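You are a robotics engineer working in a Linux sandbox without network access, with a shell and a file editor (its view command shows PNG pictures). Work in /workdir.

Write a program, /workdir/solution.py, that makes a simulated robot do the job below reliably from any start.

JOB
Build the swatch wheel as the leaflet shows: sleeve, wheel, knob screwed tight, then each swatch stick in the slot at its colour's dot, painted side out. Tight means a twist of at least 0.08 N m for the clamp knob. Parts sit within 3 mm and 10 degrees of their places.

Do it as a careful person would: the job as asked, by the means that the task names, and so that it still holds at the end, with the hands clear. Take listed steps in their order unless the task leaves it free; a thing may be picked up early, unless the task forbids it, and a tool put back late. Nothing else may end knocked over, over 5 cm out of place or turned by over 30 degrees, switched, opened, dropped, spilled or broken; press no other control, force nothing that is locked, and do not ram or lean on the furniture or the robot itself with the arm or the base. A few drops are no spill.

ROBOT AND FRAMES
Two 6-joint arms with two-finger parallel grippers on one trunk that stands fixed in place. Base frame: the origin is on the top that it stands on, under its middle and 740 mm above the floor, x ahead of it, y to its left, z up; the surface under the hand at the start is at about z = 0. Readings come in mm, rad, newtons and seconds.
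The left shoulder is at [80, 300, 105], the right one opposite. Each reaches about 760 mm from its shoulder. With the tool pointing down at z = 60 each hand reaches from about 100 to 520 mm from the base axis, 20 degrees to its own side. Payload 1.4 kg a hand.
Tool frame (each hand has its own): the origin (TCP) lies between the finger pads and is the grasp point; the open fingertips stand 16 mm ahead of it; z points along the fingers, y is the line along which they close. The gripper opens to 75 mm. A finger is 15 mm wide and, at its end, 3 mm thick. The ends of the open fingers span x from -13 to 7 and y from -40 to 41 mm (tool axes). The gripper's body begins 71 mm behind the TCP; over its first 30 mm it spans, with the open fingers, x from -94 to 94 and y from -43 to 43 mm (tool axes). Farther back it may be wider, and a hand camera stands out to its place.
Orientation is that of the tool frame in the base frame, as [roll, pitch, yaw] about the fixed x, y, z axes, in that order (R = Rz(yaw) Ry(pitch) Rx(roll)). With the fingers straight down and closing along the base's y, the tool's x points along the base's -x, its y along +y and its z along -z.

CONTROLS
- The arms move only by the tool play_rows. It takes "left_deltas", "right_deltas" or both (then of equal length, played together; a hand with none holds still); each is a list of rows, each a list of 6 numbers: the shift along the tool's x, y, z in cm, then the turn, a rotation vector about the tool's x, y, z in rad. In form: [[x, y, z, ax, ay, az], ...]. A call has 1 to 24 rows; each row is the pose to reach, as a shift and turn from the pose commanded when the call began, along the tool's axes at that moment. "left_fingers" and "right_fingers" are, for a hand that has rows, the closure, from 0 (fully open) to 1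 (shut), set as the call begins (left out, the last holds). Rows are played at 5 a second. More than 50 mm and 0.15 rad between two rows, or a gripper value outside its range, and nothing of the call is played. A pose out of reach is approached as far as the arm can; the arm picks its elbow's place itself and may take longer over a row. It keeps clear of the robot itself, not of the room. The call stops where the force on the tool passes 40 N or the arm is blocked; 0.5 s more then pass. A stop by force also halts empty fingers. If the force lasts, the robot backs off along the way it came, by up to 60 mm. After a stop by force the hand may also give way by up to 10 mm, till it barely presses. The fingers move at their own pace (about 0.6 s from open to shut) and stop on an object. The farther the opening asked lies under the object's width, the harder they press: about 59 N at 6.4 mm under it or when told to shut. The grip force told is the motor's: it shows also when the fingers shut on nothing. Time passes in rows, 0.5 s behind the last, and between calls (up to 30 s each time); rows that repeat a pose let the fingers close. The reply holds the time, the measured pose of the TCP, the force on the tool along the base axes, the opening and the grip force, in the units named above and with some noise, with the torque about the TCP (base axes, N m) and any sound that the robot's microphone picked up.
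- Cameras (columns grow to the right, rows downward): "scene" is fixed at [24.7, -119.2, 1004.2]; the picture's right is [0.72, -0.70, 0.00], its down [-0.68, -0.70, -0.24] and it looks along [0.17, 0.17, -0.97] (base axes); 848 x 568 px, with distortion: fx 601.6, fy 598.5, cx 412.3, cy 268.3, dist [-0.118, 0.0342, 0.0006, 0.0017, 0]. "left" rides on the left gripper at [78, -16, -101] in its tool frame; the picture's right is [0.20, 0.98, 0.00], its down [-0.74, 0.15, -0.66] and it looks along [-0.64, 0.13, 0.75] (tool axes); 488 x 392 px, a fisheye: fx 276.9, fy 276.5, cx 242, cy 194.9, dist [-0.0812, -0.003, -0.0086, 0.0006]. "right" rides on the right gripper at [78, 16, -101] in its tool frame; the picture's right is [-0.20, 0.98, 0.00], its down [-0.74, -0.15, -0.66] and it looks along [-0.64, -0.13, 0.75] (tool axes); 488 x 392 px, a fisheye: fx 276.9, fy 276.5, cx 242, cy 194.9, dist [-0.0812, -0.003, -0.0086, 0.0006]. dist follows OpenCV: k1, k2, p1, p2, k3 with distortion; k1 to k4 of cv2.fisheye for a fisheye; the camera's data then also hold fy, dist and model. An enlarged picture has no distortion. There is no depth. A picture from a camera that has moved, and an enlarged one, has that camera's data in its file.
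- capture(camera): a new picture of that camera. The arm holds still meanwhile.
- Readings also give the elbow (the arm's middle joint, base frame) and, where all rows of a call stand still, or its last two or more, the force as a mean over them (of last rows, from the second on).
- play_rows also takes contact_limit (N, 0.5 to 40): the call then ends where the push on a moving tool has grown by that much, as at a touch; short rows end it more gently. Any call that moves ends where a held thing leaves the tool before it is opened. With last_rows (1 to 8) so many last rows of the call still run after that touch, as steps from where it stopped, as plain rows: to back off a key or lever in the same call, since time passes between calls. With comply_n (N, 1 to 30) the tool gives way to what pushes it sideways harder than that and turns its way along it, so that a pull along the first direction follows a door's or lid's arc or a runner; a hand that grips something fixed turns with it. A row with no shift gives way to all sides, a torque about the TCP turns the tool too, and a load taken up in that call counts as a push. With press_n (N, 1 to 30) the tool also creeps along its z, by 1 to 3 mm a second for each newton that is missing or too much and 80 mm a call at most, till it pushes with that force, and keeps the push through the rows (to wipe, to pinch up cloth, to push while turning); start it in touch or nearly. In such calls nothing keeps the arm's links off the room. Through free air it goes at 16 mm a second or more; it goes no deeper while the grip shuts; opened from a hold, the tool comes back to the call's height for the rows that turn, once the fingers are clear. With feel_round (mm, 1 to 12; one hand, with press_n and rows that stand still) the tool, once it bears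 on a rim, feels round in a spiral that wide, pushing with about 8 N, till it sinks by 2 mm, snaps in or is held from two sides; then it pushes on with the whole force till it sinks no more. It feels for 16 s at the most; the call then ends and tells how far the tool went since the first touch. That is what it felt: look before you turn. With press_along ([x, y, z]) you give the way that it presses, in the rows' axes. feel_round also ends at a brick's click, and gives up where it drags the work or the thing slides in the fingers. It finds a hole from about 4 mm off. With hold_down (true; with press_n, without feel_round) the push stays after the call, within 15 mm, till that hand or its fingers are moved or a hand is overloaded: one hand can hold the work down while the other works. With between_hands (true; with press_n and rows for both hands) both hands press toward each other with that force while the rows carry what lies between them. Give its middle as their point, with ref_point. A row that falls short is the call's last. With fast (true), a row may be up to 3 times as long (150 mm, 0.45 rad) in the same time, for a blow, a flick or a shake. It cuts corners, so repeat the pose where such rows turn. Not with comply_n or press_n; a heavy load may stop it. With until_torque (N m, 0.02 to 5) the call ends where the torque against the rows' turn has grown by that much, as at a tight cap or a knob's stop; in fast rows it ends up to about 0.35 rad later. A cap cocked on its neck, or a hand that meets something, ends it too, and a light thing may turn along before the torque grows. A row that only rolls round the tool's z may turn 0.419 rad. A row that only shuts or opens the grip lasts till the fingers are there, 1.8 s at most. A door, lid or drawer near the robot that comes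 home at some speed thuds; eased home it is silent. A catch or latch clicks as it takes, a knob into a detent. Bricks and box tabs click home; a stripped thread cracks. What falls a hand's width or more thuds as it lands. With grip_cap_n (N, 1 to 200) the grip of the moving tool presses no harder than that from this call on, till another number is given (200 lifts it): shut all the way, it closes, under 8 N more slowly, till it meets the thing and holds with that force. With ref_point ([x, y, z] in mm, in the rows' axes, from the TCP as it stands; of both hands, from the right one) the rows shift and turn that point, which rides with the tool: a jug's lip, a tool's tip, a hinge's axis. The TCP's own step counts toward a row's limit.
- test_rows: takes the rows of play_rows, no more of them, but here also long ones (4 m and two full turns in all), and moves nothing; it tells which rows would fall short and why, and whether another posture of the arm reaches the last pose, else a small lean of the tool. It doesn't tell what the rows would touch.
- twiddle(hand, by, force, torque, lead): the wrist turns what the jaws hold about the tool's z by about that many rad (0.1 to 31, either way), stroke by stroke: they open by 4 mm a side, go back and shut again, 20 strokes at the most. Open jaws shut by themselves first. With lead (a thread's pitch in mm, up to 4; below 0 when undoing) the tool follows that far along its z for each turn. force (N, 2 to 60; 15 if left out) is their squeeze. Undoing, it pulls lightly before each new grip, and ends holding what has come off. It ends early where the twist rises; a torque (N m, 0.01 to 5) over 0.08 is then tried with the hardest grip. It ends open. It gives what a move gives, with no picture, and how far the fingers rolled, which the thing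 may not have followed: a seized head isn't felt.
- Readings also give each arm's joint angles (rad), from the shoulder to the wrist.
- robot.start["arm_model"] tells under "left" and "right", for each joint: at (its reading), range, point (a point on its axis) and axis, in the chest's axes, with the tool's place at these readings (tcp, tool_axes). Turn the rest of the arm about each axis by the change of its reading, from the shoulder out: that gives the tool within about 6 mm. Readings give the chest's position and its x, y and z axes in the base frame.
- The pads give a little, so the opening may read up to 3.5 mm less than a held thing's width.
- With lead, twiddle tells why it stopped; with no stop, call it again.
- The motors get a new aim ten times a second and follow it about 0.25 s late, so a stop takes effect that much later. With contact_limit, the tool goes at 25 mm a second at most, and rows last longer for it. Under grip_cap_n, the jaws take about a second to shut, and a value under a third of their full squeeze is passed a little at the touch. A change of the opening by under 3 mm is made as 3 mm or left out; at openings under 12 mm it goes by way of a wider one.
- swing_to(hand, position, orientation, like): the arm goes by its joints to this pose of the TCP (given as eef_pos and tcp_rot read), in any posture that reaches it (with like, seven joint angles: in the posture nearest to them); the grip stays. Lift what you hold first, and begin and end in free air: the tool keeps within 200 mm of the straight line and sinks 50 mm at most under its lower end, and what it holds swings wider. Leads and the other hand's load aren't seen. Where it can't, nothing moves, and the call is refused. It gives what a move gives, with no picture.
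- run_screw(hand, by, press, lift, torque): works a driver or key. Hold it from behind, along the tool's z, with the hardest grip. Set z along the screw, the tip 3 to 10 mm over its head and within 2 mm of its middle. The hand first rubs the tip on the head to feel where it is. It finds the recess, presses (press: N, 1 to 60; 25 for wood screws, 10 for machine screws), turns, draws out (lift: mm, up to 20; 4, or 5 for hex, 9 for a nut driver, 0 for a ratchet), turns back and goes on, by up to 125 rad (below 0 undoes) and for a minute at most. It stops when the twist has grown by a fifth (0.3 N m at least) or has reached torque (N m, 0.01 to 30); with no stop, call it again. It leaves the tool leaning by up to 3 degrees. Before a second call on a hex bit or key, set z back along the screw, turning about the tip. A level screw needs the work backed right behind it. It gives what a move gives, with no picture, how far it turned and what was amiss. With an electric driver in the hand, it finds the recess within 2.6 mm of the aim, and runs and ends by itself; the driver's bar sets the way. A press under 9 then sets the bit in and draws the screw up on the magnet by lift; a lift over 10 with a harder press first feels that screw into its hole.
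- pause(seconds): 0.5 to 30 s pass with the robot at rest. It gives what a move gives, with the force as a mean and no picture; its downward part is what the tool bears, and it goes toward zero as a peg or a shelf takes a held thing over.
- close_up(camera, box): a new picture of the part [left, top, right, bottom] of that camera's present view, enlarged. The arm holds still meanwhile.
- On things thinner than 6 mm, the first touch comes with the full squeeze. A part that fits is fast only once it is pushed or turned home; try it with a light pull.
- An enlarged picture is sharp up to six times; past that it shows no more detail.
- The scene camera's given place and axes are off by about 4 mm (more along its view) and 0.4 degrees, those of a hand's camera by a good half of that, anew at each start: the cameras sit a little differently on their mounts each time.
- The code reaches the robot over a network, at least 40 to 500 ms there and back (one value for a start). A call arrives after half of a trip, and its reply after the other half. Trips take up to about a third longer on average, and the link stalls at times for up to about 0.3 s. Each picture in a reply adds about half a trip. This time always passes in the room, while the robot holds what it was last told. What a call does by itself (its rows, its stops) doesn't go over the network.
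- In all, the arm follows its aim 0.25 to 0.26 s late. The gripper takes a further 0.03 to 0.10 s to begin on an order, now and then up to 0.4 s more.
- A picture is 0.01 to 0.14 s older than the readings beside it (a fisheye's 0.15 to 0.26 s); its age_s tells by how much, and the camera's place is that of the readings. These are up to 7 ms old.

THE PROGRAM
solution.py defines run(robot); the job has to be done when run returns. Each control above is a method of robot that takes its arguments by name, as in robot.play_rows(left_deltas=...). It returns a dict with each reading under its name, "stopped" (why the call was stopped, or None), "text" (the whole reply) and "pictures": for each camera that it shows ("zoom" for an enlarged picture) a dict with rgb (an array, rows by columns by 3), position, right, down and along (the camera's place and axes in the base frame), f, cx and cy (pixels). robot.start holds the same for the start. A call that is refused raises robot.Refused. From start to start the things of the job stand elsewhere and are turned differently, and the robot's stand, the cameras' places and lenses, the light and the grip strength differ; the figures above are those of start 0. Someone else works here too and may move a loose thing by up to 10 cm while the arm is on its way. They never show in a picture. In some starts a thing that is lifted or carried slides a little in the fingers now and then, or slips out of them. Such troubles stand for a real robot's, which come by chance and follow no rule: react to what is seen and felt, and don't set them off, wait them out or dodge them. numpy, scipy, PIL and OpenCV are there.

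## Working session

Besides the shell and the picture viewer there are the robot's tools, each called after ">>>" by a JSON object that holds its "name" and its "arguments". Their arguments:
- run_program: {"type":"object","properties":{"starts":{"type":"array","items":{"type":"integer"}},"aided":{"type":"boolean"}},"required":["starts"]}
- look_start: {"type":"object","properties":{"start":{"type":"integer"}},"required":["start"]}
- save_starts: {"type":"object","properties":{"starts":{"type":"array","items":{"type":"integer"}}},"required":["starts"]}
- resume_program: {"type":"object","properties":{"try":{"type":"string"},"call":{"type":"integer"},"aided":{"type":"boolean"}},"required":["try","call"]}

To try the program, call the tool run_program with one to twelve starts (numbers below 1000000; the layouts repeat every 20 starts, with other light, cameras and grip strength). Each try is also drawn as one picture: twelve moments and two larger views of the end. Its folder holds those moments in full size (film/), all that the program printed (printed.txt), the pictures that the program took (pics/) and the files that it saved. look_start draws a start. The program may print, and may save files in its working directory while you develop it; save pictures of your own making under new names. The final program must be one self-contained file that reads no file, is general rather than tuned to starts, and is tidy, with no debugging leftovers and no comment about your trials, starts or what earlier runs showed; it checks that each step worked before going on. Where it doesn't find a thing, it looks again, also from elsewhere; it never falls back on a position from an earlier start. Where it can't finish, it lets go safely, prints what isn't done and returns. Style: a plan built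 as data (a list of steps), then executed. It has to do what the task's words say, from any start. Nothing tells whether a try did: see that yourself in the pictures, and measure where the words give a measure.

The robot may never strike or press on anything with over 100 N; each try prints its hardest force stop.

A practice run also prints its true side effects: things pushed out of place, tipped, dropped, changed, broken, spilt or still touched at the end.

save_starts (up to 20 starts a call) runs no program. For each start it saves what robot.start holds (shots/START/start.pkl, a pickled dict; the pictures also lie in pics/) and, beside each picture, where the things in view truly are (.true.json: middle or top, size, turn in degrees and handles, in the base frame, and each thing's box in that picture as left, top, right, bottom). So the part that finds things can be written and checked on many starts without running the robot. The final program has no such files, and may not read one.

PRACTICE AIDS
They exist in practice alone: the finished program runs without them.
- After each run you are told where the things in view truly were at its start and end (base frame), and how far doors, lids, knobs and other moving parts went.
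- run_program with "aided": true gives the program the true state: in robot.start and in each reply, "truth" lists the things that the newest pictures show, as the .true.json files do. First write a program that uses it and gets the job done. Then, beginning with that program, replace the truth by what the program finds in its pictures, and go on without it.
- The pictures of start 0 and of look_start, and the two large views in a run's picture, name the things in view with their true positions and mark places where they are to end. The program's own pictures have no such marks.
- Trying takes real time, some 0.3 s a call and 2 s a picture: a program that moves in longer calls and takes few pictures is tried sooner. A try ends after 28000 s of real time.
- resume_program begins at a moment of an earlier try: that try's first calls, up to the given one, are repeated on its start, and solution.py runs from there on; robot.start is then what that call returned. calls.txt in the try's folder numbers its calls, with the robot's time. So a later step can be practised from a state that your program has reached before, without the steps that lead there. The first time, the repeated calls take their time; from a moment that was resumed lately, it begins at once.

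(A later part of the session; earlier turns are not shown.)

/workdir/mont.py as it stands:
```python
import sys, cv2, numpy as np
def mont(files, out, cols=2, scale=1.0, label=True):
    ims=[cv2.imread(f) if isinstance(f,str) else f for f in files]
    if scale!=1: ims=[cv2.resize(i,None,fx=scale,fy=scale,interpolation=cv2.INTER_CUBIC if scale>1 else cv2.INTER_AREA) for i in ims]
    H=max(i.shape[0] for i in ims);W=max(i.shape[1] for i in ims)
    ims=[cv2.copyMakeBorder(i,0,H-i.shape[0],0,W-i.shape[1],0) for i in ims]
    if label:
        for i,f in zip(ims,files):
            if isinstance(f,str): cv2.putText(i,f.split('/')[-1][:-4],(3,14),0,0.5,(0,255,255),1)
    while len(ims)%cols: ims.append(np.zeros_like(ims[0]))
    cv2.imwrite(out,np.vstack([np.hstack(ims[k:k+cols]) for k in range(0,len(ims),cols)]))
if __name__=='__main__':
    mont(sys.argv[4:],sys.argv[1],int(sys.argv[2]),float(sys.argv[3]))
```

>>> {"name": "run_program", "arguments": {"starts": [40,41,42,43,44,45], "aided": true}}

```text
start 40: the program ran to its end; ended at 1194 s after 684 calls; force stops 0; side effects: none; picture: runs/021_start40/film.png
truly, at the start (base frame, mm): spacer sleeve middle [328.0, -103.0, 33.0], turned 95.0 degrees; slotted wheel middle [390.0, 219.0, 25.0], turned -2.0 degrees; orange swatch stick middle [227.0, -160.0, 45.0], turned -90.0 degrees; yellow swatch stick middle [227.0, 288.0, 45.0], turned -90.0 degrees; green swatch stick middle [227.0, -228.0, 45.0], turned -90.0 degrees; teal swatch stick middle [227.0, 220.0, 45.0], turned -90.0 degrees; blue swatch stick middle [227.0, -92.0, 45.0], turned -90.0 degrees; purple swatch stick middle [227.0, -262.0, 45.0], turned -90.0 degrees; pink swatch stick middle [227.0, 322.0, 45.0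], turned -90.0 degrees; brown swatch stick middle [227.0, -194.0, 45.0], turned -90.0 degrees; black swatch stick middle [227.0, 254.0, 45.0], turned -90.0 degrees; white swatch stick middle [227.0, -126.0, 45.0], turned -90.0 degrees; clamp knob middle [327.0, -239.0, 17.0], turned 43.0 degrees; green parts board middle [330.0, 30.0, 10.0], turned -90.0 degrees; swatch wheel foot middle [295.0, 30.0, 63.0], turned -90.0 degrees; swatch wheel leaflet middle [595.0, -12.0, 133.0], turned -87.0 degrees
truly, at the end (base frame, mm): slotted wheel middle [295.0, 30.0, 89.0], turned -92.0 degrees; red swatch stick middle [232.0, 32.0, 112.0], turned -96.0 degrees; orange swatch stick middle [241.0, 1.0, 112.0], turned 116.0 degrees; yellow swatch stick middle [262.0, -23.0, 112.0], turned -34.0 degrees; green swatch stick middle [293.0, -32.0, 112.0], turned -4.0 degrees; teal swatch stick middle [306.0, 105.0, 10.0], turned 43.0 degrees; blue swatch stick middle [350.0, -5.0, 112.0], turned 58.0 degrees; purple swatch stick middle [355.0, 28.0, 112.0], turned 88.0 degrees; pink swatch stick middle [353.0, 60.0, 112.0], turned 118.0 degrees; brown swatch stick middle [335.0, 71.0, 89.0], turned 21.0 degrees; black swatch stick middle [298.0, 95.0, 112.0], turned 178.0 degrees; white swatch stick middle [265.0, 88.0, 112.0], turned -152.0 degrees; grey swatch stick middle [240.0, 65.0, 112.0], turned -122.0 degrees; clamp knob middle [295.0, 30.0, 114.0], turned 89.0 degrees; swatch wheel foot middle [295.0, 30.0, 63.0], turned -90.0 degrees; green parts board middle [330.0, 30.0, 10.0], turned -90.0 degrees
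fit sleeve: a held thing has left the tool
fit teal: a held thing has left the tool
fit teal: no grip on the teal leads to its place
fit teal: no grip on the teal leads to its place
fit teal: no grip on the teal leads to its place
fit teal: no grip on the teal leads to its place
fit teal: no grip on the teal leads to its place
fit teal: no grip on the teal leads to its place
fit teal: no grip on the teal leads to its place
fit orange: a held thing has left the tool
fit teal: no grip on the teal leads to its place
fit teal: no grip on the teal leads to its place
fit teal: no grip on the teal leads to its place
fit teal: no grip on the teal leads to its place
fit teal: no grip on the teal leads to its place
fit teal: no grip on the teal leads to its place
fit teal: no grip on the teal leads to its place
fit teal: no grip on the teal leads to its place
Not done: teal not fitted.

start 41: the program ran to its end; ended at 1174 s after 734 calls; force stops 0; side effects: none; picture: runs/021_start41/film.png
truly, at the start (base frame, mm): spacer sleeve middle [423.0, -146.0, 33.0], turned -19.0 degrees; slotted wheel middle [349.0, 250.0, 25.0], turned 141.0 degrees; red swatch stick middle [227.0, 152.0, 45.0], turned -90.0 degrees; orange swatch stick middle [227.0, -160.0, 45.0], turned -90.0 degrees; yellow swatch stick middle [227.0, 288.0, 45.0], turned -90.0 degrees; green swatch stick middle [227.0, -228.0, 45.0], turned -90.0 degrees; blue swatch stick middle [227.0, -92.0, 45.0], turned -90.0 degrees; purple swatch stick middle [227.0, -262.0, 45.0], turned -90.0 degrees; pink swatch stick middle [227.0, 322.0, 45.0], turned -90.0 degrees; brown swatch stick middle [227.0, -194.0, 45.0], turned -90.0 degrees; white swatch stick middle [227.0, -126.0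, 45.0], turned -90.0 degrees; clamp knob middle [342.0, -209.0, 17.0], turned 142.0 degrees; green parts board middle [330.0, 30.0, 10.0], turned -90.0 degrees; swatch wheel foot middle [295.0, 30.0, 63.0], turned -90.0 degrees; swatch wheel leaflet middle [616.0, 44.0, 133.0], turned -90.0 degrees
truly, at the end (base frame, mm): spacer sleeve middle [295.0, 30.0, 47.0], turned 24.0 degrees; slotted wheel middle [295.0, 30.0, 89.0], turned -90.0 degrees; red swatch stick middle [233.0, 30.0, 112.0], turned -91.0 degrees; orange swatch stick middle [244.0, 0.0, 112.0], turned -60.0 degrees; yellow swatch stick middle [266.0, -22.0, 112.0], turned -30.0 degrees; green swatch stick middle [295.0, -29.0, 112.0], turned 0.0 degrees; teal swatch stick middle [325.0, -21.0, 112.0], turned 30.0 degrees; blue swatch stick middle [347.0, 1.0, 112.0], turned 60.0 degrees; purple swatch stick middle [355.0, 30.0, 112.0], turned 90.0 degrees; pink swatch stick middle [351.0, 63.0, 112.0], turned 120.0 degrees; brown swatch stick middle [327.0, 87.0, 112.0], turned 150.0 degrees; black swatch stick middle [295.0, 90.0, 112.0], turned -180.0 degrees; white swatch stick middle [265.0, 82.0, 112.0], turned -150.0 degrees; grey swatch stick middle [177.0, 191.0, 6.0], turned -89.0 degrees; clamp knob middle [295.0, 30.0, 114.0], turned 138.0 degrees; swatch wheel foot middle [295.0, 30.0, 63.0], turned -90.0 degrees
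fit sleeve: the sleeve does not show in the hand
fit knob: a held thing has left the tool
fit grey: a held thing has left the tool
fit grey: the left arm: a row fell short
fit grey: the left arm: a row fell short
fit grey: the left arm: a row fell short
fit grey: the left arm: a row fell short
fit grey: the left arm: a row fell short
fit grey: the left arm: a row fell short
fit grey: the left arm: a row fell short
fit red: a held thing has left the tool
fit grey: the left arm: a row fell short
fit grey: the left arm: a row fell short
fit grey: the left arm: a row fell short
fit grey: the left arm: a row fell short
fit grey: the left arm: a row fell short
fit grey: the left arm: a row fell short
fit grey: the left arm: a row fell short
fit grey: the left arm: a row fell short
Not done: grey not fitted.

start 42: the program ran to its end; ended at 1122 s after 636 calls; force stops 0; side effects: none; picture: runs/021_start42/film.png
truly, at the start (base frame, mm): spacer sleeve middle [410.0, -119.0, 33.0], turned 124.0 degrees; slotted wheel middle [365.0, 235.0, 25.0], turned -70.0 degrees; red swatch stick middle [227.0, 152.0, 45.0], turned -90.0 degrees; orange swatch stick middle [227.0, -160.0, 45.0], turned -90.0 degrees; yellow swatch stick middle [227.0, 288.0, 45.0], turned -90.0 degrees; green swatch stick middle [227.0, -228.0, 45.0], turned -90.0 degrees; teal swatch stick middle [227.0, 220.0, 45.0], turned -90.0 degrees; blue swatch stick middle [227.0, -92.0, 45.0], turned -90.0 degrees; purple swatch stick middle [227.0, -262.0, 45.0], turned -90.0 degrees; pink swatch stick middle [227.0, 322.0, 45.0], turned -90.0 degrees; brown swatch stick middle [227.0, -194.0, 45.0], turned -90.0 degrees; black swatch stick middle [227.0, 254.0, 45.0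], turned -90.0 degrees; white swatch stick middle [227.0, -126.0, 45.0], turned -90.0 degrees; grey swatch stick middle [227.0, 186.0, 45.0], turned -90.0 degrees; clamp knob middle [345.0, -246.0, 17.0], turned -97.0 degrees; swatch wheel leaflet middle [607.0, 88.0, 133.0], turned -86.0 degrees
truly, at the end (base frame, mm): spacer sleeve middle [294.0, 30.0, 47.0], turned 75.0 degrees; slotted wheel middle [295.0, 30.0, 89.0], turned -89.0 degrees; red swatch stick middle [232.0, 28.0, 112.0], turned -90.0 degrees; orange swatch stick middle [244.0, -1.0, 112.0], turned -59.0 degrees; yellow swatch stick middle [266.0, -22.0, 112.0], turned -29.0 degrees; green swatch stick middle [296.0, -30.0, 112.0], turned 0.0 degrees; teal swatch stick middle [326.0, -21.0, 112.0], turned 31.0 degrees; blue swatch stick middle [278.0, -59.0, 10.0], turned -33.0 degrees; purple swatch stick middle [354.0, 32.0, 112.0], turned 91.0 degrees; pink swatch stick middle [345.0, 61.0, 112.0], turned 121.0 degrees; brown swatch stick middle [326.0, 87.0, 112.0], turned 151.0 degrees; black swatch stick middle [293.0, 95.0, 112.0], turned -179.0 degrees; white swatch stick middle [263.0, 82.0, 112.0], turned -148.0 degrees; grey swatch stick middle [238.0, 61.0, 112.0], turned -119.0 degrees; clamp knob middle [295.0, 30.0, 114.0], turned -84.0 degrees; swatch wheel foot middle [295.0, 30.0, 63.0], turned -90.0 degrees
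fit sleeve: a held thing has left the tool
fit blue: a held thing has left the tool
fit blue: no grip on the blue leads to its place
fit blue: no grip on the blue leads to its place
fit blue: no grip on the blue leads to its place
fit blue: no grip on the blue leads to its place
fit blue: no grip on the blue leads to its place
fit blue: no grip on the blue leads to its place
fit blue: no grip on the blue leads to its place
fit white: a held thing has left the tool
fit white: no grip on the white leads to its place
fit white: no grip on the white leads to its place
fit white: no grip on the white leads to its place
fit white: no grip on the white leads to its place
fit white: no grip on the white leads to its place
fit white: no grip on the white leads to its place
fit white: no grip on the white leads to its place
fit blue: no grip on the blue leads to its place
fit blue: no grip on the blue leads to its place
fit blue: no grip on the blue leads to its place
fit blue: no grip on the blue leads to its place
fit blue: no grip on the blue leads to its place
fit blue: no grip on the blue leads to its place
fit blue: no grip on the blue leads to its place
fit blue: no grip on the blue leads to its place
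Not done: blue not fitted.

start 43: the program ran to its end; ended at 1330 s after 771 calls; force stops 0; side effects: none; picture: runs/021_start43/film.png
truly, at the start (base frame, mm): spacer sleeve middle [426.0, -167.0, 33.0], turned 111.0 degrees; slotted wheel middle [365.0, 235.0, 25.0], turned -70.0 degrees; red swatch stick middle [227.0, 152.0, 45.0], turned -90.0 degrees; orange swatch stick middle [227.0, -160.0, 45.0], turned -90.0 degrees; yellow swatch stick middle [227.0, 288.0, 45.0], turned -90.0 degrees; green swatch stick middle [227.0, -228.0, 45.0], turned -90.0 degrees; teal swatch stick middle [227.0, 220.0, 45.0], turned -90.0 degrees; blue swatch stick middle [227.0, -92.0, 45.0], turned -90.0 degrees; purple swatch stick middle [227.0, -262.0, 45.0], turned -90.0 degrees; pink swatch stick middle [227.0, 322.0, 45.0], turned -90.0 degrees; brown swatch stick middle [227.0, -194.0, 45.0], turned -90.0 degrees; black swatch stick middle [227.0, 254.0, 45.0], turned -90.0 degrees; white swatch stick middle [227.0, -126.0, 45.0], turned -90.0 degrees; grey swatch stick middle [227.0, 186.0, 45.0], turned -90.0 degrees; clamp knob middle [357.0, -244.0, 17.0], turned 61.0 degrees; green parts board middle [330.0, 30.0, 10.0], turned -90.0 degrees
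truly, at the end (base frame, mm): spacer sleeve middle [295.0, 30.0, 47.0], turned 139.0 degrees; slotted wheel middle [294.0, 30.0, 89.0], turned -90.0 degrees; red swatch stick middle [231.0, 30.0, 112.0], turned -91.0 degrees; orange swatch stick middle [289.0, -174.0, 10.0], turned -151.0 degrees; yellow swatch stick middle [262.0, -25.0, 112.0], turned -30.0 degrees; green swatch stick middle [294.0, -33.0, 112.0], turned 0.0 degrees; teal swatch stick middle [324.0, -22.0, 112.0], turned 30.0 degrees; blue swatch stick middle [351.0, -3.0, 112.0], turned 60.0 degrees; purple swatch stick middle [354.0, 30.0, 112.0], turned 90.0 degrees; pink swatch stick middle [136.0, 252.0, 2.0], turned -58.0 degrees; brown swatch stick middle [324.0, 81.0, 112.0], turned 150.0 degrees; black swatch stick middle [294.0, 90.0, 112.0], turned 180.0 degrees; white swatch stick middle [262.0, 86.0, 112.0], turned -150.0 degrees; grey swatch stick middle [239.0, 62.0, 112.0], turned -120.0 degrees; clamp knob middle [295.0, 30.0, 114.0], turned 112.0 degrees; swatch wheel foot middle [295.0, 30.0, 63.0], turned -90.0 degrees
fit knob: a held thing has left the tool
fit pink: a held thing has left the tool
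fit pink: no grip on the pink leads to its place
fit pink: no grip on the pink leads to its place
fit pink: no grip on the pink leads to its place
fit pink: no grip on the pink leads to its place
fit pink: no grip on the pink leads to its place
fit pink: no grip on the pink leads to its place
fit pink: no grip on the pink leads to its place
fit orange: a held thing has left the tool
fit orange: there is no free way for the left arm
fit orange: there is no free way for the left arm
fit orange: there is no free way for the left arm
fit orange: there is no free way for the left arm
fit orange: there is no free way for the left arm
fit orange: there is no free way for the left arm
fit orange: there is no free way for the left arm
fit red: there is no free way for the left arm
fit red: there is no free way for the left arm
fit red: there is no free way for the left arm
fit red: there is no free way for the left arm
fit red: there is no free way for the left arm
fit red: there is no free way for the left arm
fit red: there is no free way for the left arm
fit red: there is no free way for the left arm
fit pink: the left arm: a row fell short
fit pink: the left arm: a row fell short
fit pink: the left arm: a row fell short
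fit pink: the left arm: a row fell short
fit pink: the left arm: a row fell short
fit pink: the left arm: a row fell short
fit pink: the left arm: a row fell short
fit pink: the left arm: a row fell short
fit orange: the right arm: a row fell short
fit orange: the right arm: a row fell short
fit orange: the right arm: a row fell short
fit orange: the right arm: a row fell short
fit orange: the right arm: a row fell short
fit orange: the right arm: a row fell short
fit orange: the right arm: a row fell short
fit orange: the right arm: a row fell short
Not done: orange not fitted, pink not fitted.

start 44: the program ran to its end; ended at 1701 s after 818 calls; force stops 0; side effects: none; picture: runs/021_start44/film.png
truly, at the start (base frame, mm): spacer sleeve middle [381.0, -112.0, 33.0], turned -77.0 degrees; slotted wheel middle [353.0, 234.0, 25.0], turned -44.0 degrees; red swatch stick middle [227.0, 152.0, 45.0], turned -90.0 degrees; orange swatch stick middle [227.0, -160.0, 45.0], turned -90.0 degrees; yellow swatch stick middle [227.0, 288.0, 45.0], turned -90.0 degrees; green swatch stick middle [227.0, -228.0, 45.0], turned -90.0 degrees; teal swatch stick middle [227.0, 220.0, 45.0], turned -90.0 degrees; blue swatch stick middle [227.0, -92.0, 45.0], turned -90.0 degrees; purple swatch stick middle [227.0, -262.0, 45.0], turned -90.0 degrees; pink swatch stick middle [227.0, 322.0, 45.0], turned -90.0 degrees; brown swatch stick middle [227.0, -194.0, 45.0], turned -90.0 degrees; black swatch stick middle [227.0, 254.0, 45.0], turned -90.0 degrees; white swatch stick middle [227.0, -126.0, 45.0], turned -90.0 degrees; grey swatch stick middle [227.0, 186.0, 45.0], turned -90.0 degrees; clamp knob middle [337.0, -215.0, 17.0], turned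 99.0 degrees; swatch wheel leaflet middle [587.0, 69.0, 133.0], turned -87.0 degrees
truly, at the end (base frame, mm): slotted wheel middle [295.0, 30.0, 89.0], turned -90.0 degrees; red swatch stick middle [232.0, 30.0, 112.0], turned -93.0 degrees; orange swatch stick middle [242.0, 0.0, 112.0], turned -59.0 degrees; yellow swatch stick middle [253.0, 146.0, 15.0], turned -141.0 degrees; green swatch stick middle [294.0, -30.0, 112.0], turned 0.0 degrees; teal swatch stick middle [325.0, -22.0, 112.0], turned 30.0 degrees; blue swatch stick middle [346.0, 0.0, 112.0], turned 60.0 degrees; purple swatch stick middle [354.0, 29.0, 112.0], turned 90.0 degrees; pink swatch stick middle [347.0, 59.0, 112.0], turned 120.0 degrees; brown swatch stick middle [325.0, 81.0, 112.0], turned 150.0 degrees; black swatch stick middle [295.0, 89.0, 112.0], turned 180.0 degrees; white swatch stick middle [263.0, 86.0, 112.0], turned -150.0 degrees; grey swatch stick middle [244.0, 60.0, 112.0], turned -120.0 degrees; clamp knob middle [295.0, 30.0, 114.0], turned 88.0 degrees; swatch wheel foot middle [295.0, 30.0, 63.0], turned -90.0 degrees; green parts board middle [330.0, 30.0, 10.0], turned -90.0 degrees
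fit knob: a held thing has left the tool
fit grey: a held thing has left the tool
fit yellow: a held thing has left the tool
fit yellow: the fingers have missed the yellow
fit yellow: the yellow is not to be seen
fit yellow: the yellow is not to be seen
fit yellow: the yellow is not to be seen
fit yellow: the yellow is not to be seen
fit yellow: no grip on the yellow leads to its place
fit yellow: no grip on the yellow leads to its place
fit yellow: no grip on the yellow leads to its place
fit yellow: no grip on the yellow leads to its place
fit yellow: no grip on the yellow leads to its place
fit yellow: no grip on the yellow leads to its place
fit yellow: no grip on the yellow leads to its place
fit yellow: no grip on the yellow leads to its place
fit yellow: no grip on the yellow leads to its place
fit yellow: no grip on the yellow leads to its place
Not done: yellow not fitted.

start 45: the program ran to its end; ended at 1628 s after 793 calls; force stops 0; side effects: swatch brown is still touched; picture: runs/021_start45/film.png
truly, at the start (base frame, mm): spacer sleeve middle [387.0, -165.0, 33.0], turned -94.0 degrees; slotted wheel middle [357.0, 208.0, 25.0], turned -20.0 degrees; red swatch stick middle [227.0, 152.0, 45.0], turned -90.0 degrees; orange swatch stick middle [227.0, -160.0, 45.0], turned -90.0 degrees; yellow swatch stick middle [227.0, 288.0, 45.0], turned -90.0 degrees; green swatch stick middle [227.0, -228.0, 45.0], turned -90.0 degrees; teal swatch stick middle [227.0, 220.0, 45.0], turned -90.0 degrees; blue swatch stick middle [227.0, -92.0, 45.0], turned -90.0 degrees; purple swatch stick middle [227.0, -262.0, 45.0], turned -90.0 degrees; pink swatch stick middle [227.0, 322.0, 45.0], turned -90.0 degrees; brown swatch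 stick middle [227.0, -194.0, 45.0], turned -90.0 degrees; black swatch stick middle [227.0, 254.0, 45.0], turned -90.0 degrees; white swatch stick middle [227.0, -126.0, 45.0], turned -90.0 degrees; grey swatch stick middle [227.0, 186.0, 45.0], turned -90.0 degrees; clamp knob middle [322.0, -215.0, 17.0], turned -174.0 degrees; swatch wheel leaflet middle [600.0, 96.0, 133.0], turned -92.0 degrees
truly, at the end (base frame, mm): spacer sleeve middle [295.0, 31.0, 47.0], turned 96.0 degrees; slotted wheel middle [295.0, 30.0, 89.0], turned -92.0 degrees; red swatch stick middle [232.0, 31.0, 112.0], turned -93.0 degrees; orange swatch stick middle [239.0, 0.0, 112.0], turned -61.0 degrees; yellow swatch stick middle [263.0, -21.0, 112.0], turned -32.0 degrees; green swatch stick middle [293.0, -31.0, 112.0], turned -2.0 degrees; teal swatch stick middle [322.0, -23.0, 112.0], turned 28.0 degrees; blue swatch stick middle [345.0, -1.0, 112.0], turned 58.0 degrees; purple swatch stick middle [360.0, 27.0, 112.0], turned 88.0 degrees; pink swatch stick middle [352.0, 60.0, 112.0], turned 118.0 degrees; brown swatch stick middle [225.0, -161.0, 108.0], turned 87.0 degrees; black swatch stick middle [297.0, 95.0, 112.0], turned 178.0 degrees; white swatch stick middle [265.0, 85.0, 112.0], turned -151.0 degrees; grey swatch stick middle [239.0, 64.0, 112.0], turned -122.0 degrees; clamp knob middle [295.0, 30.0, 114.0], turned -129.0 degrees; swatch wheel foot middle [295.0, 30.0, 63.0], turned -90.0 degrees
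fit sleeve: a held thing has left the tool
fit sleeve: the sleeve is not where it was
fit black: a held thing has left the tool
fit brown: a held thing has left the tool
fit brown: the brown is not to be seen
fit brown: the fingers have missed the brown
fit brown: the right arm: a row fell short
fit brown: the right arm: a row fell short
fit brown: the right arm: a row fell short
fit brown: the right arm: a row fell short
fit brown: the right arm: a row fell short
fit brown: the brown has slid in the fingers
fit brown: there is no free way for the right arm
fit brown: there is no free way for the right arm
fit brown: there is no free way for the right arm
fit brown: there is no free way for the right arm
fit brown: there is no free way for the right arm
fit brown: there is no free way for the right arm
fit brown: there is no free way for the right arm
empty_hands: there is no free way for the right arm
empty_hands: there is no free way for the right arm
empty_hands: there is no free way for the right arm
empty_hands: there is no free way for the right arm
empty_hands: there is no free way for the right arm
empty_hands: there is no free way for the right arm
empty_hands: there is no free way for the right arm
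empty_hands: there is no free way for the right arm
withdraw: there is no free way for the right arm
withdraw: there is no free way for the right arm
withdraw: there is no free way for the right arm
withdraw: there is no free way for the right arm
withdraw: there is no free way for the right arm
withdraw: there is no free way for the right arm
withdraw: there is no free way for the right arm
withdraw: there is no free way for the right arm
Not done: brown not fitted.
```

```bash
cd /workdir; for s in 40 41 42 43 44 45; do echo "== $s $(grep -E "BLOCKED|SPARE|DROP " runs/021_start$s/log.txt | awk '{print $2,$3,($2=="PLAN"?$4:"")}' | uniq -c | tr -s ' ' | tr '\n' '|')"; done; awk '/fit orange/,/fit red/' runs/021_start40/log.txt | grep -vE "ok (rack|foot|wheel|finger)|play_ 2 |swing" | cut -c1-170 | sed -n 12,75p
```

```text
== 40  1 DROP sleeve | 2 PLAN seat wheel| 1 DROP teal | 1 PLAN seat wheel| 3 BLOCKED brown | 1 DROP orange | 1 PLAN seat wheel|
== 41  1 BLOCKED sleeve | 1 DROP knob | 1 BLOCKED purple | 2 PLAN seat wheel| 1 DROP grey | 1 PLAN seat wheel| 1 DROP red | 1 PLAN seat wheel|
== 42  1 DROP sleeve | 1 PLAN seat wheel| 1 DROP blue | 1 PLAN seat wheel| 1 DROP white | 1 PLAN seat wheel|
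== 43  1 DROP knob | 1 DROP pink | 3 PLAN seat wheel| 1 DROP orange | 8 PLAN seat rack|
== 44  1 DROP knob | 3 PLAN seat wheel| 1 DROP grey | 1 PLAN seat wheel| 1 DROP yellow |
== 45  1 DROP sleeve | 2 PLAN seat wheel| 1 DROP black | 1 PLAN seat wheel| 1 DROP brown | 1 PLAN seat rack|
554 r play_ 3 [234.7 -159.7 106.8 -179.7 23.9 -88.7] w 2.2 F [-1.5 0.9 -2.2] 
554 PLAN seat wheel goal [245.9 5.2 76.4 0.0 -0.2 -154.1] q [52.0 13.0 74.0 86.0 -23.0 -58.0] 0.0s
555 DROP orange [214.0 -142.3 97.9 0.3 0.7 -171.8]
556 r play_ 4 [213.2 -142.4 161.7 -179.2 24.0 -81.5] w 11.2 F [-0.8 -0.8 -0.5] 
557 r play_ 4 [213.2 -142.3 161.7 -179.2 24.0 -81.5] w 0.0 F [-0.7 0.0 -1.5] 
557 SETBACK a held thing has left the tool
559 r play_ 4 [213.2 -142.2 161.8 -179.2 24.0 -81.5] w 22.0 F [-0.5 -0.4 -0.5] 
560 r play_ 6 [213.6 -141.6 199.7 -179.3 24.0 -81.4] w 22.0 F [-1.8 0.3 -3.9] 
562 r play_ 13 [144.4 -157.7 138.1 179.2 26.3 -165.1] w 75.0 F [1.0 -0.4 0.7] 
563 r PIC 
563    FAIL orange n119 s0.13 x14 [0.2 0.2 0.2 -0.4 13.6 0.2]
563       search orange 352080 score 0.36 [206.4 176.4 1.4 100.0 90.0 0.0] 5.3s
563    ok orange n128 s0.93 x8 [6.4 1.8 -39.5 2.4 -10.9 -19.9]
564 r play_ 19 [154.0 93.5 110.9 -179.0 9.6 -30.9] w 75.0 F [-1.4 -4.6 -2.2] 
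565 r PIC [57, 31, 199, 173]
565    FAIL orange n113 s0.10 x4 [-2.6 -8.8 18.2 -4.2 1.2 3.4]
566 r play_ 12 [212.4 -172.1 150.8 -179.9 9.8 -89.2] w 75.0 F [1.2 0.0 1.3] 
567 r PIC 
567    FAIL orange n104 s0.56 x13 [-1.7 -0.4 -0.8 -4.9 10.0 -2.2]
567       search orange 411984 score 0.25 [193.6 23.6 1.4 -80.0 90.0 0.0] 6.5s
567    FAIL orange n127 s0.49 x11 [4.6 -8.2 -1.5 -9.6 -5.2 -27.2]
567       search orange 398120 score 0.24 [140.2 -147.7 1.4 -20.0 90.0 0.0] 3.6s
567    FAIL orange n127 s0.25 x3 [3.8 2.4 -10.4 7.0 -2.3 -13.8]
567       search orange 390480 score 0.24 [200.0 92.0 1.4 90.0 90.0 0.0] 3.6s
567    FAIL orange n126 s0.47 x5 [-3.9 0.7 1.8 2.1 7.0 16.7]
567       search orange 386362 score 0.23 [196.4 -146.4 1.4 -170.0 90.0 0.0] 3.0s
567    FAIL orange n127 s0.36 x1 [2.9 -1.2 3.8 -6.4 -3.9 4.3]
568 r play_ 15 [264.5 -351.3 233.1 180.0 24.5 166.2] w 75.0 F [-1.5 1.7 -3.2] 
569 l play_ 16 [213.6 -87.8 136.0 179.7 16.9 90.8] w 75.0 F [2.1 -5.5 1.6] 
570 l PIC 
570    FAIL orange n111 s0.35 x10 [-0.2 0.4 -0.4 6.5 4.4 -4.0]
570       search orange 561672 score 0.27 [196.4 -141.4 1.4 -170.0 90.0 0.0] 2.8s
570    ok orange n127 s0.95 x1 [2.6 0.7 2.8 -1.1 -6.2 7.1]
571 l play_ 12 [154.9 -132.0 87.6 -179.2 10.3 164.7] w 75.0 F [0.5 0.3 0.4] 
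572 l PIC [153, 2, 332, 181]
572    ok orange n127 s0.90 x23 [-4.9 -5.1 0.8 -6.6 10.1 4.7]
572 PLAN grip orange right open 24 q [78.0 -9.0 128.0 68.0 36.0 81.0] tilt 38 0.7s
573 l play_ 17 [265.8 356.4 237.1 179.6 24.9 -165.0] w 75.0 F [1.8 -0.7 2.3] 
574 r play_ 9 [158.2 -137.1 47.4 -167.8 36.0 -174.8] w 24.1 F [0.0 -0.2 0.4] 
575 r PIC [129, 0, 368, 239]
575    ok orange n125 s0.96 x7 [1.2 -0.7 -0.2 -0.2 -0.9 -5.1]
576 r play_ 7 [157.0 -130.0 19.9 -170.3 36.2 -175.6] w 24.0 F [-1.8 1.5 8.1] 
580 r PIC [104, 7, 366, 269]
580    ok orange n124 s0.94 x7 [-0.5 -0.5 -2.1 0.0 0.6 -5.4]
584 r play_ 4 [159.7 -125.0 19.0 -174.1 37.0 -178.9] w 9.6 F [-4.6 -0.1 14.5] T [0.11, 0.08, 0.05] G 59.2 
585 r play_ 4 [160.6 -127.2 26.9 -173.8 36.8 -179.1] w 9.6 F [-0.4 0.6 -1.3] 
585 PLAN seat wheel SPARE [329.9 -20.5 76.3 0.1 0.1 116.1] q [17.0 30.0 82.0 84.0 -57.0 78.0] 0.5s
586 r play_ 14 [141.9 -99.0 187.6 169.3 -2.3 153.5] w 9.6 F [-1.1 -1.6 -1.5] 
587 r play_ 13 [339.1 -34.3 134.6 179.3 -55.2 116.6] w 9.6 F [-0.6 0.5 1.7] off [-0.0 -2.5 20.0 -0.5 0.6 -0.1] 
588 l play_ 14 [225.2 7.9 194.2 179.8 42.5 106.2] w 75.0 F [0.4 0.9 1.4] 
589 r PIC [132, 7, 355, 230]
589    ok orange n94 s0.85 x3 [1.2 1.0 1.5 0.9 -1.3 -3.5]
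590 l PIC [255, 0, 477, 221]
590    FAIL foot n17 s0.53 x0 [-0.2 0.1 0.1 -0.0 -0.0 0.0]
590    ok orange n144 s0.82 x8 [-0.0 -0.8 0.2 -0.8 -0.2 2.8]
594 r PIC [123, 0, 354, 230]
594    ok orange n91 s0.88 x2 [-0.1 0.0 -0.2 0.2 0.1 -4.4]
595 l PIC [257, 0, 478, 221]
595    FAIL foot n17 s0.53 x0 [-0.0 -0.0 -0.0 -0.0 -0.0 0.0]
595    ok orange n144 s0.79 x7 [-0.7 -0.9 -0.3 -0.3 -0.0 3.0]
601 r play_ 4 [337.7 -35.8 120.3 -178.9 -56.0 113.3] w 9.6 F [0.2 -0.5 2.9] off [0.9 0.1 7.7 0.8 -1.5 -1.9] 
602 r play_ 3 [337.5 -36.6 113.7 -179.3 -55.7 114.8] w 9.6 F [-1.8 -1.5 1.6] off [0.1 0.8 1.0 0.6 -1.2 -0.6] 
603 r play_ 4 [337.1 -37.1 112.0 -178.6 -55.4 114.4] w 23.6 F [0.4 -0.1 -0.9] 
604 r play_ 6 [335.8 -37.5 145.6 -176.4 -55.6 112.6] w 23.6 F [0.5 1.1 -1.3] 
```

```bash
cd /workdir && grep -E "MOVED|released brown|INSPECTED|(ok|FAIL) brown" runs/021_start40/log.txt | tail -22 | cut -c1-150;  awk '/fit brown/,/fit green/' runs/021_start40/log.txt | grep -vE "ok (rack|foot|wheel|finger)|swing" | cut -c1-150 | grep -B12 -A1 BLOCKED | head -30
```

```text
460    ok brown n84 s0.58 x9 [-0.9 0.3 0.9 1.4 0.6 -0.1]
462 MOVED black [295.0 92.0 112.0] [297.0 95.0 111.0] 179.0 5
466    ok brown n55 s0.79 x0 [0.1 0.3 -0.1 0.0 0.2 -0.2]
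467    ok brown n84 s0.59 x10 [-0.7 0.3 1.5 2.1 0.6 2.4]
471 MOVED blue [349.0 -7.0 112.0] [347.0 -10.0 112.0] 52.0 5
471 MOVED pink [355.0 58.0 110.0] [356.0 54.0 111.0] 112.0 6
471 MOVED black [301.0 95.0 111.0] [305.0 94.0 111.0] 172.0 6
471 MOVED grey [242.0 67.0 112.0] [244.0 70.0 112.0] -128.0 5
475    ok brown n48 s0.49 x1 [0.3 1.1 -0.1 0.7 -0.1 -0.9]
476    ok brown n65 s0.84 x6 [-0.0 -1.4 2.1 -0.5 -0.1 1.6]
483    FAIL brown n31 s0.34 x0 [0.0 0.1 0.0 -0.0 0.1 -0.9]
483    ok brown n24 s0.79 x11 [-2.6 -33.9 -0.1 -27.3 2.3 0.9]
484    FAIL brown n59 s0.49 x9 [-0.5 0.3 5.2 -0.2 -0.5 2.4]
484    FAIL brown n59 s0.48 x3 [-0.2 0.9 6.1 -0.2 -0.3 4.1]
492    FAIL brown n89 s0.18 x5 [0.0 -0.1 -0.1 -1.8 -2.9 6.2]
493    FAIL brown n71 s0.39 x7 [-0.5 -1.8 1.0 -1.7 6.0 -1.3]
496    ok brown n104 s0.81 x17 [-2.4 -0.2 -0.2 -0.0 1.6 0.0]
654 MOVED white [267.0 89.0 112.0] [264.0 87.0 112.0] -152.0 5
661    FAIL brown n112 s0.31 x7 [0.5 0.1 0.1 -1.6 -9.5 1.8]
664    FAIL brown n101 s0.05 x1 [-0.4 -0.1 0.3 -1.2 2.6 0.3]
667    ok brown n118 s0.72 x7 [-0.5 0.1 -0.0 -1.6 10.2 1.0]
667 INSPECTED, unseen: []
456 r PIC [290, 0, 484, 194]
456    ok brown n86 s0.69 x9 [-0.5 3.1 -2.1 2.7 0.2 -3.6]
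457 l play_ 3 [331.1 87.5 155.2 179.5 36.4 151.0] w 2.2 F [2.2 -2.5 2.3] off [0.1 -1.5 16.0 -0.7 -0.1 0.0] 
458 l play_ 2 [330.6 87.5 155.3 179.8 36.4 151.5] w 2.2 F [1.2 -1.6 1.2] off [-0.3 -1.0 16.0 -0.7 0.1 0.3] 
459 l PIC [34, 0, 296, 262]
459    ok brown n55 s0.78 x2 [0.0 0.3 0.5 0.1 0.1 -3.7]
460 r PIC [298, 0, 480, 181]
460    ok brown n84 s0.58 x9 [-0.9 0.3 0.9 1.4 0.6 -0.1]
461 l play_ 2 [330.7 87.8 154.7 179.9 36.3 151.7] w 2.2 F [-0.8 0.6 0.2] off [-0.2 -0.0 15.8 0.5 0.4 0.4] 
462 MOVED black [295.0 92.0 112.0] [297.0 95.0 111.0] 179.0 5
462 l play_ 5 [333.8 85.3 145.9 179.5 34.9 151.5] w 2.2 F [-2.9 1.3 3.7] off [-0.5 -2.4 7.0 2.0 0.1 0.4] 
463 l play_ 3 [332.1 85.4 146.2 179.8 38.3 151.3] w 2.2 F [2.1 -0.4 3.3] off [-1.5 -4.6 7.4 -1.4 0.3 -0.0] 
463 BLOCKED brown 2
464 l play_ 2 [331.8 85.6 155.9 179.8 38.2 151.3] w 2.2 F [-2.3 1.6 -2.5] off [-1.5 -4.1 17.1 -1.4 0.3 -0.0] 
--
466    FAIL foot n14 s0.50 x0 [-0.1 -0.1 -0.0 0.0 -0.0 0.0]
466    ok brown n55 s0.79 x0 [0.1 0.3 -0.1 0.0 0.2 -0.2]
467 r PIC [298, 0, 480, 181]
467    ok brown n84 s0.59 x10 [-0.7 0.3 1.5 2.1 0.6 2.4]
468 l play_ 2 [332.8 87.2 151.5 179.2 39.1 147.3] w 2.2 F [0.9 -1.9 1.0] off [0.7 0.8 13.2 -0.5 -0.1 0.3] 
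469 l play_ 2 [332.8 86.6 152.7 179.6 39.4 148.0] w 2.2 F [0.9 -0.3 -0.1] off [-0.1 0.2 14.4 -0.8 0.2 0.7] 
470 l play_ 4 [334.2 85.4 145.7 179.4 38.2 147.9] w 2.2 F [-2.0 2.0 4.0] off [-0.1 -0.4 7.3 0.4 0.1 0.8] 
471 MOVED blue [349.0 -7.0 112.0] [347.0 -10.0 112.0] 52.0 5
471 MOVED pink [355.0 58.0 110.0] [356.0 54.0 111.0] 112.0 6
471 MOVED black [301.0 95.0 111.0] [305.0 94.0 111.0] 172.0 6
471 MOVED grey [242.0 67.0 112.0] [244.0 70.0 112.0] -128.0 5
471 l play_ 3 [335.6 84.5 146.2 179.7 40.4 147.2] w 2.2 F [0.0 -1.2 3.9] off [-0.5 -4.5 8.0 -1.7 0.3 -0.2] 
471 BLOCKED brown 2
472 l play_ 2 [334.3 86.0 152.4 179.5 39.8 146.9] w 2.2 F [-1.9 1.3 -3.1] off [0.2 -1.8 14.1 -1.2 0.1 -0.3] 
473 l play_ 2 [332.4 88.1 151.1 179.0 39.1 146.1] w 2.2 F [0.3 0.0 -0.7] off [1.4 1.6 12.8 -0.5 -0.3 -0.7] 
```

```bash
cd /workdir && awk '$1>=440 && $1<=456' runs/021_start40/log.txt | grep -vE "ok (rack|foot|finger)|swing" | cut -c1-150; awk '$1>=477 && $1<=498' runs/021_start40/log.txt | grep -vE "(ok|FAIL) (rack|foot|finger)|swing" | cut -c1-150;  python3 mont.py tmp/a.png 3 0.55 runs/021_start40/v{455,456,460,484,496,667}.jpg
```

```text
440 r play_ 4 [300.6 -29.8 140.6 -179.9 33.5 -179.0] w 22.3 F [0.6 -0.7 -0.8] 
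441 r play_ 6 [301.4 -28.3 180.6 179.4 33.9 -179.3] w 22.3 F [-0.9 -2.6 -1.2] 
442 r PIC [184, 0, 423, 239]
442    ok wheel n250 s0.98 x2 [1.0 0.2 0.2 -0.1 -0.1 0.3]
442    ok brown n111 s0.92 x0 [0.1 -0.1 -0.0 0.1 0.5 0.8]
443 l PIC [34, 0, 211, 177]
443    ok wheel n225 s0.90 x5 [0.1 0.4 -0.2 0.3 -0.1 0.5]
443    ok brown n122 s0.97 x1 [-0.4 0.3 -0.6 0.4 0.0 -2.5]
443 released brown [0.0 0.1 -0.2 0.5 0.6 -0.3] wheelspin 0.5 T[295, -32, 112]/-179/0 T[295, 30, 89]/-90/0 T[295, 30, 114]/89/0
443 PLAN grip brown left open 22 q [-59.0 18.0 68.0 77.0 -24.0 -56.0] tilt 31 0.0s
444 r play_ 11 [268.1 -354.7 236.7 -179.4 25.0 164.8] w 22.3 F [0.6 1.3 0.0] 
445 l play_ 15 [301.4 -28.1 179.5 -178.8 32.3 -178.9] w 22.3 F [-0.2 0.8 1.4] 
446 l PIC [218, 0, 451, 232]
446    ok wheel n273 s0.96 x1 [-0.3 -0.6 -0.1 -0.2 0.0 0.1]
446    ok brown n104 s0.89 x7 [0.8 -0.4 -0.3 0.0 -0.2 4.9]
447 l play_ 8 [300.9 -31.2 137.7 -179.7 31.8 -179.0] w 22.3 F [0.3 -1.8 1.0] 
448 l play_ 2 [301.7 -30.0 137.9 179.8 32.1 -179.4] w 22.3 F [-1.0 0.9 -0.6] 
449 l PIC [208, 0, 470, 261]
449    ok wheel n293 s0.92 x3 [-1.1 -0.4 0.8 -0.2 0.1 0.1]
449    ok brown n105 s0.77 x3 [0.3 -0.4 -0.7 -0.0 -0.5 -0.6]
450 l play_ 4 [302.3 -29.9 137.7 179.7 32.2 -179.5] w 2.2 F [-0.9 -0.5 -0.2] T [0.03, 0.05, -0.01] G 59.3 
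451 l play_ 4 [303.1 -31.6 153.4 -179.8 32.5 -179.3] w 2.2 F [-1.3 1.3 -0.9] 
452 l play_ 3 [302.5 -30.7 171.8 -179.7 32.5 -179.2] w 2.2 F [-0.7 2.9 -2.1] 
452 PLAN seat wheel goal [331.9 86.5 76.0 0.1 -0.1 60.9] q [-39.0 -4.0 95.0 58.0 -3.0 -9.0] 0.0s
453 l play_ 10 [332.7 84.8 165.7 179.7 32.5 151.3] w 2.2 F [1.8 -1.7 1.6] off [-0.8 -2.2 27.8 0.1 -0.2 0.6] 
454 r play_ 15 [448.2 -43.4 181.0 179.4 41.1 -91.2] w 75.0 F [-4.6 -2.0 -3.8] 
455 l PIC [45, 0, 297, 252]
455    ok wheel n213 s0.90 x4 [0.2 0.7 0.0 -0.1 0.0 0.4]
455    ok brown n69 s0.84 x1 [-0.2 -0.2 -0.2 0.2 -0.1 -3.2]
456 r PIC [290, 0, 484, 194]
456    ok wheel n264 s0.91 x2 [-0.4 0.3 0.1 -0.2 -0.0 0.2]
456    ok brown n86 s0.69 x9 [-0.5 3.1 -2.1 2.7 0.2 -3.6]
477 l play_ 2 [337.7 84.4 152.6 179.7 39.8 143.0] w 2.2 F [-1.1 0.4 -0.6] off [0.8 -0.1 15.4 -0.9 -0.0 0.0] 
478 l play_ 5 [340.0 82.6 146.5 179.7 38.7 143.0] w 2.2 F [-2.8 1.6 3.7] off [0.9 -1.8 9.3 0.2 -0.1 0.1] 
479 l play_ 3 [338.7 82.6 146.7 179.7 40.5 142.8] w 2.2 F [0.3 0.3 4.7] off [0.2 -2.8 9.5 -1.7 -0.1 -0.1] 
479 BLOCKED brown 2
480 l play_ 2 [338.6 82.7 153.9 179.6 40.5 142.8] w 2.2 F [-0.6 0.6 -1.3] off [0.1 -2.6 16.8 -1.6 -0.1 -0.1] 
481 l play_ 2 [337.7 82.9 153.5 -179.9 40.2 143.5] w 2.2 F [0.3 -0.1 -1.5] off [-0.6 -1.5 16.3 -1.4 0.2 0.4] 
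482 l play_ 2 [336.6 83.4 152.1 -179.6 39.8 144.0] w 2.2 F [-1.0 0.9 -0.6] off [-1.1 0.2 14.9 -0.9 0.5 0.7] 
483 l PIC [30, 0, 300, 269]
483    ok wheel n182 s0.79 x3 [-0.5 0.4 -0.0 0.1 0.0 -1.6]
483    FAIL brown n31 s0.34 x0 [0.0 0.1 0.0 -0.0 0.1 -0.9]
483    ok brown n24 s0.79 x11 [-2.6 -33.9 -0.1 -27.3 2.3 0.9]
484 r PIC [302, 0, 476, 174]
484    ok wheel n268 s0.91 x0 [-0.0 -0.2 0.1 -0.0 -0.1 0.1]
484    FAIL brown n59 s0.49 x9 [-0.5 0.3 5.2 -0.2 -0.5 2.4]
484    FAIL brown n59 s0.48 x3 [-0.2 0.9 6.1 -0.2 -0.3 4.1]
485 l play_ 10 [334.9 82.7 163.4 177.4 12.2 140.2] w 2.2 F [-2.3 3.6 -2.8] off [-2.1 1.1 16.3 -0.5 -0.1 -0.2] 
486 l play_ 2 [336.3 82.4 162.2 177.2 11.9 139.3] w 2.2 F [-1.6 2.0 -1.1] off [-1.2 0.2 15.1 -0.3 -0.3 -1.0] 
487 l play_ 5 [338.4 80.9 147.7 177.3 9.5 139.3] w 2.2 F [-1.4 0.8 0.5] off [-1.0 0.6 0.5 2.2 -0.3 -1.0] 
488 l play_ 2 [339.1 81.8 146.0 177.6 11.6 140.3] w 2.2 F [2.5 -2.4 1.6] off [-0.3 -2.1 -1.1 0.0 0.1 -0.1] 
488 CENTRE -8.7
489 l play_ 4 [336.1 84.1 146.1 177.6 12.0 140.4] w 2.2 F [1.8 -2.3 0.7] off [-0.4 1.2 -1.0 -0.4 0.1 -0.0] 
490 l play_ 4 [335.7 84.4 146.0 177.6 12.1 140.4] w 22.2 F [-2.2 1.4 -1.3] 
491 l play_ 6 [336.6 83.9 182.7 177.6 12.4 140.4] w 22.2 F [-4.1 1.3 -2.6] 
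492 l PIC [58, 0, 274, 215]
492    ok wheel n272 s0.93 x1 [0.1 0.5 0.3 0.2 -0.0 -1.5]
492    FAIL brown n89 s0.18 x5 [0.0 -0.1 -0.1 -1.8 -2.9 6.2]
493 r PIC [306, 0, 472, 166]
493    ok wheel n268 s0.91 x1 [-0.0 -0.3 -0.2 -0.1 -0.1 -0.1]
493    FAIL brown n71 s0.39 x7 [-0.5 -1.8 1.0 -1.7 6.0 -1.3]
493 UNSEEN brown wheelspin -8.2 T[339, 66, 88]/15/89 T[295, 30, 89]/-99/0 T[295, 30, 114]/89/0
494 r play_ 15 [274.0 -353.9 239.3 179.9 26.3 166.0] w 75.0 F [2.1 0.2 1.7] 
495 l play_ 5 [273.3 138.1 189.4 179.6 17.4 135.0] w 75.0 F [2.1 -1.8 2.1] 
496 l PIC 
496    ok wheel n251 s0.88 x1 [-0.3 0.6 -0.5 -0.0 0.0 0.1]
496    ok brown n104 s0.81 x17 [-2.4 -0.2 -0.2 -0.0 1.6 0.0]
496 ===== fit green
496 PLAN grip green left open 22 q [-70.0 47.0 39.0 64.0 13.0 16.0] tilt 32 0.0s
497 l play_ 12 [242.8 -224.4 109.3 179.6 32.5 92.2] w 21.8 F [-2.1 7.1 -2.7] 
498 l PIC [162, 0, 388, 225]
498    FAIL green n106 s0.37 x9 [1.1 -0.0 0.0 0.8 -3.0 8.6]
```

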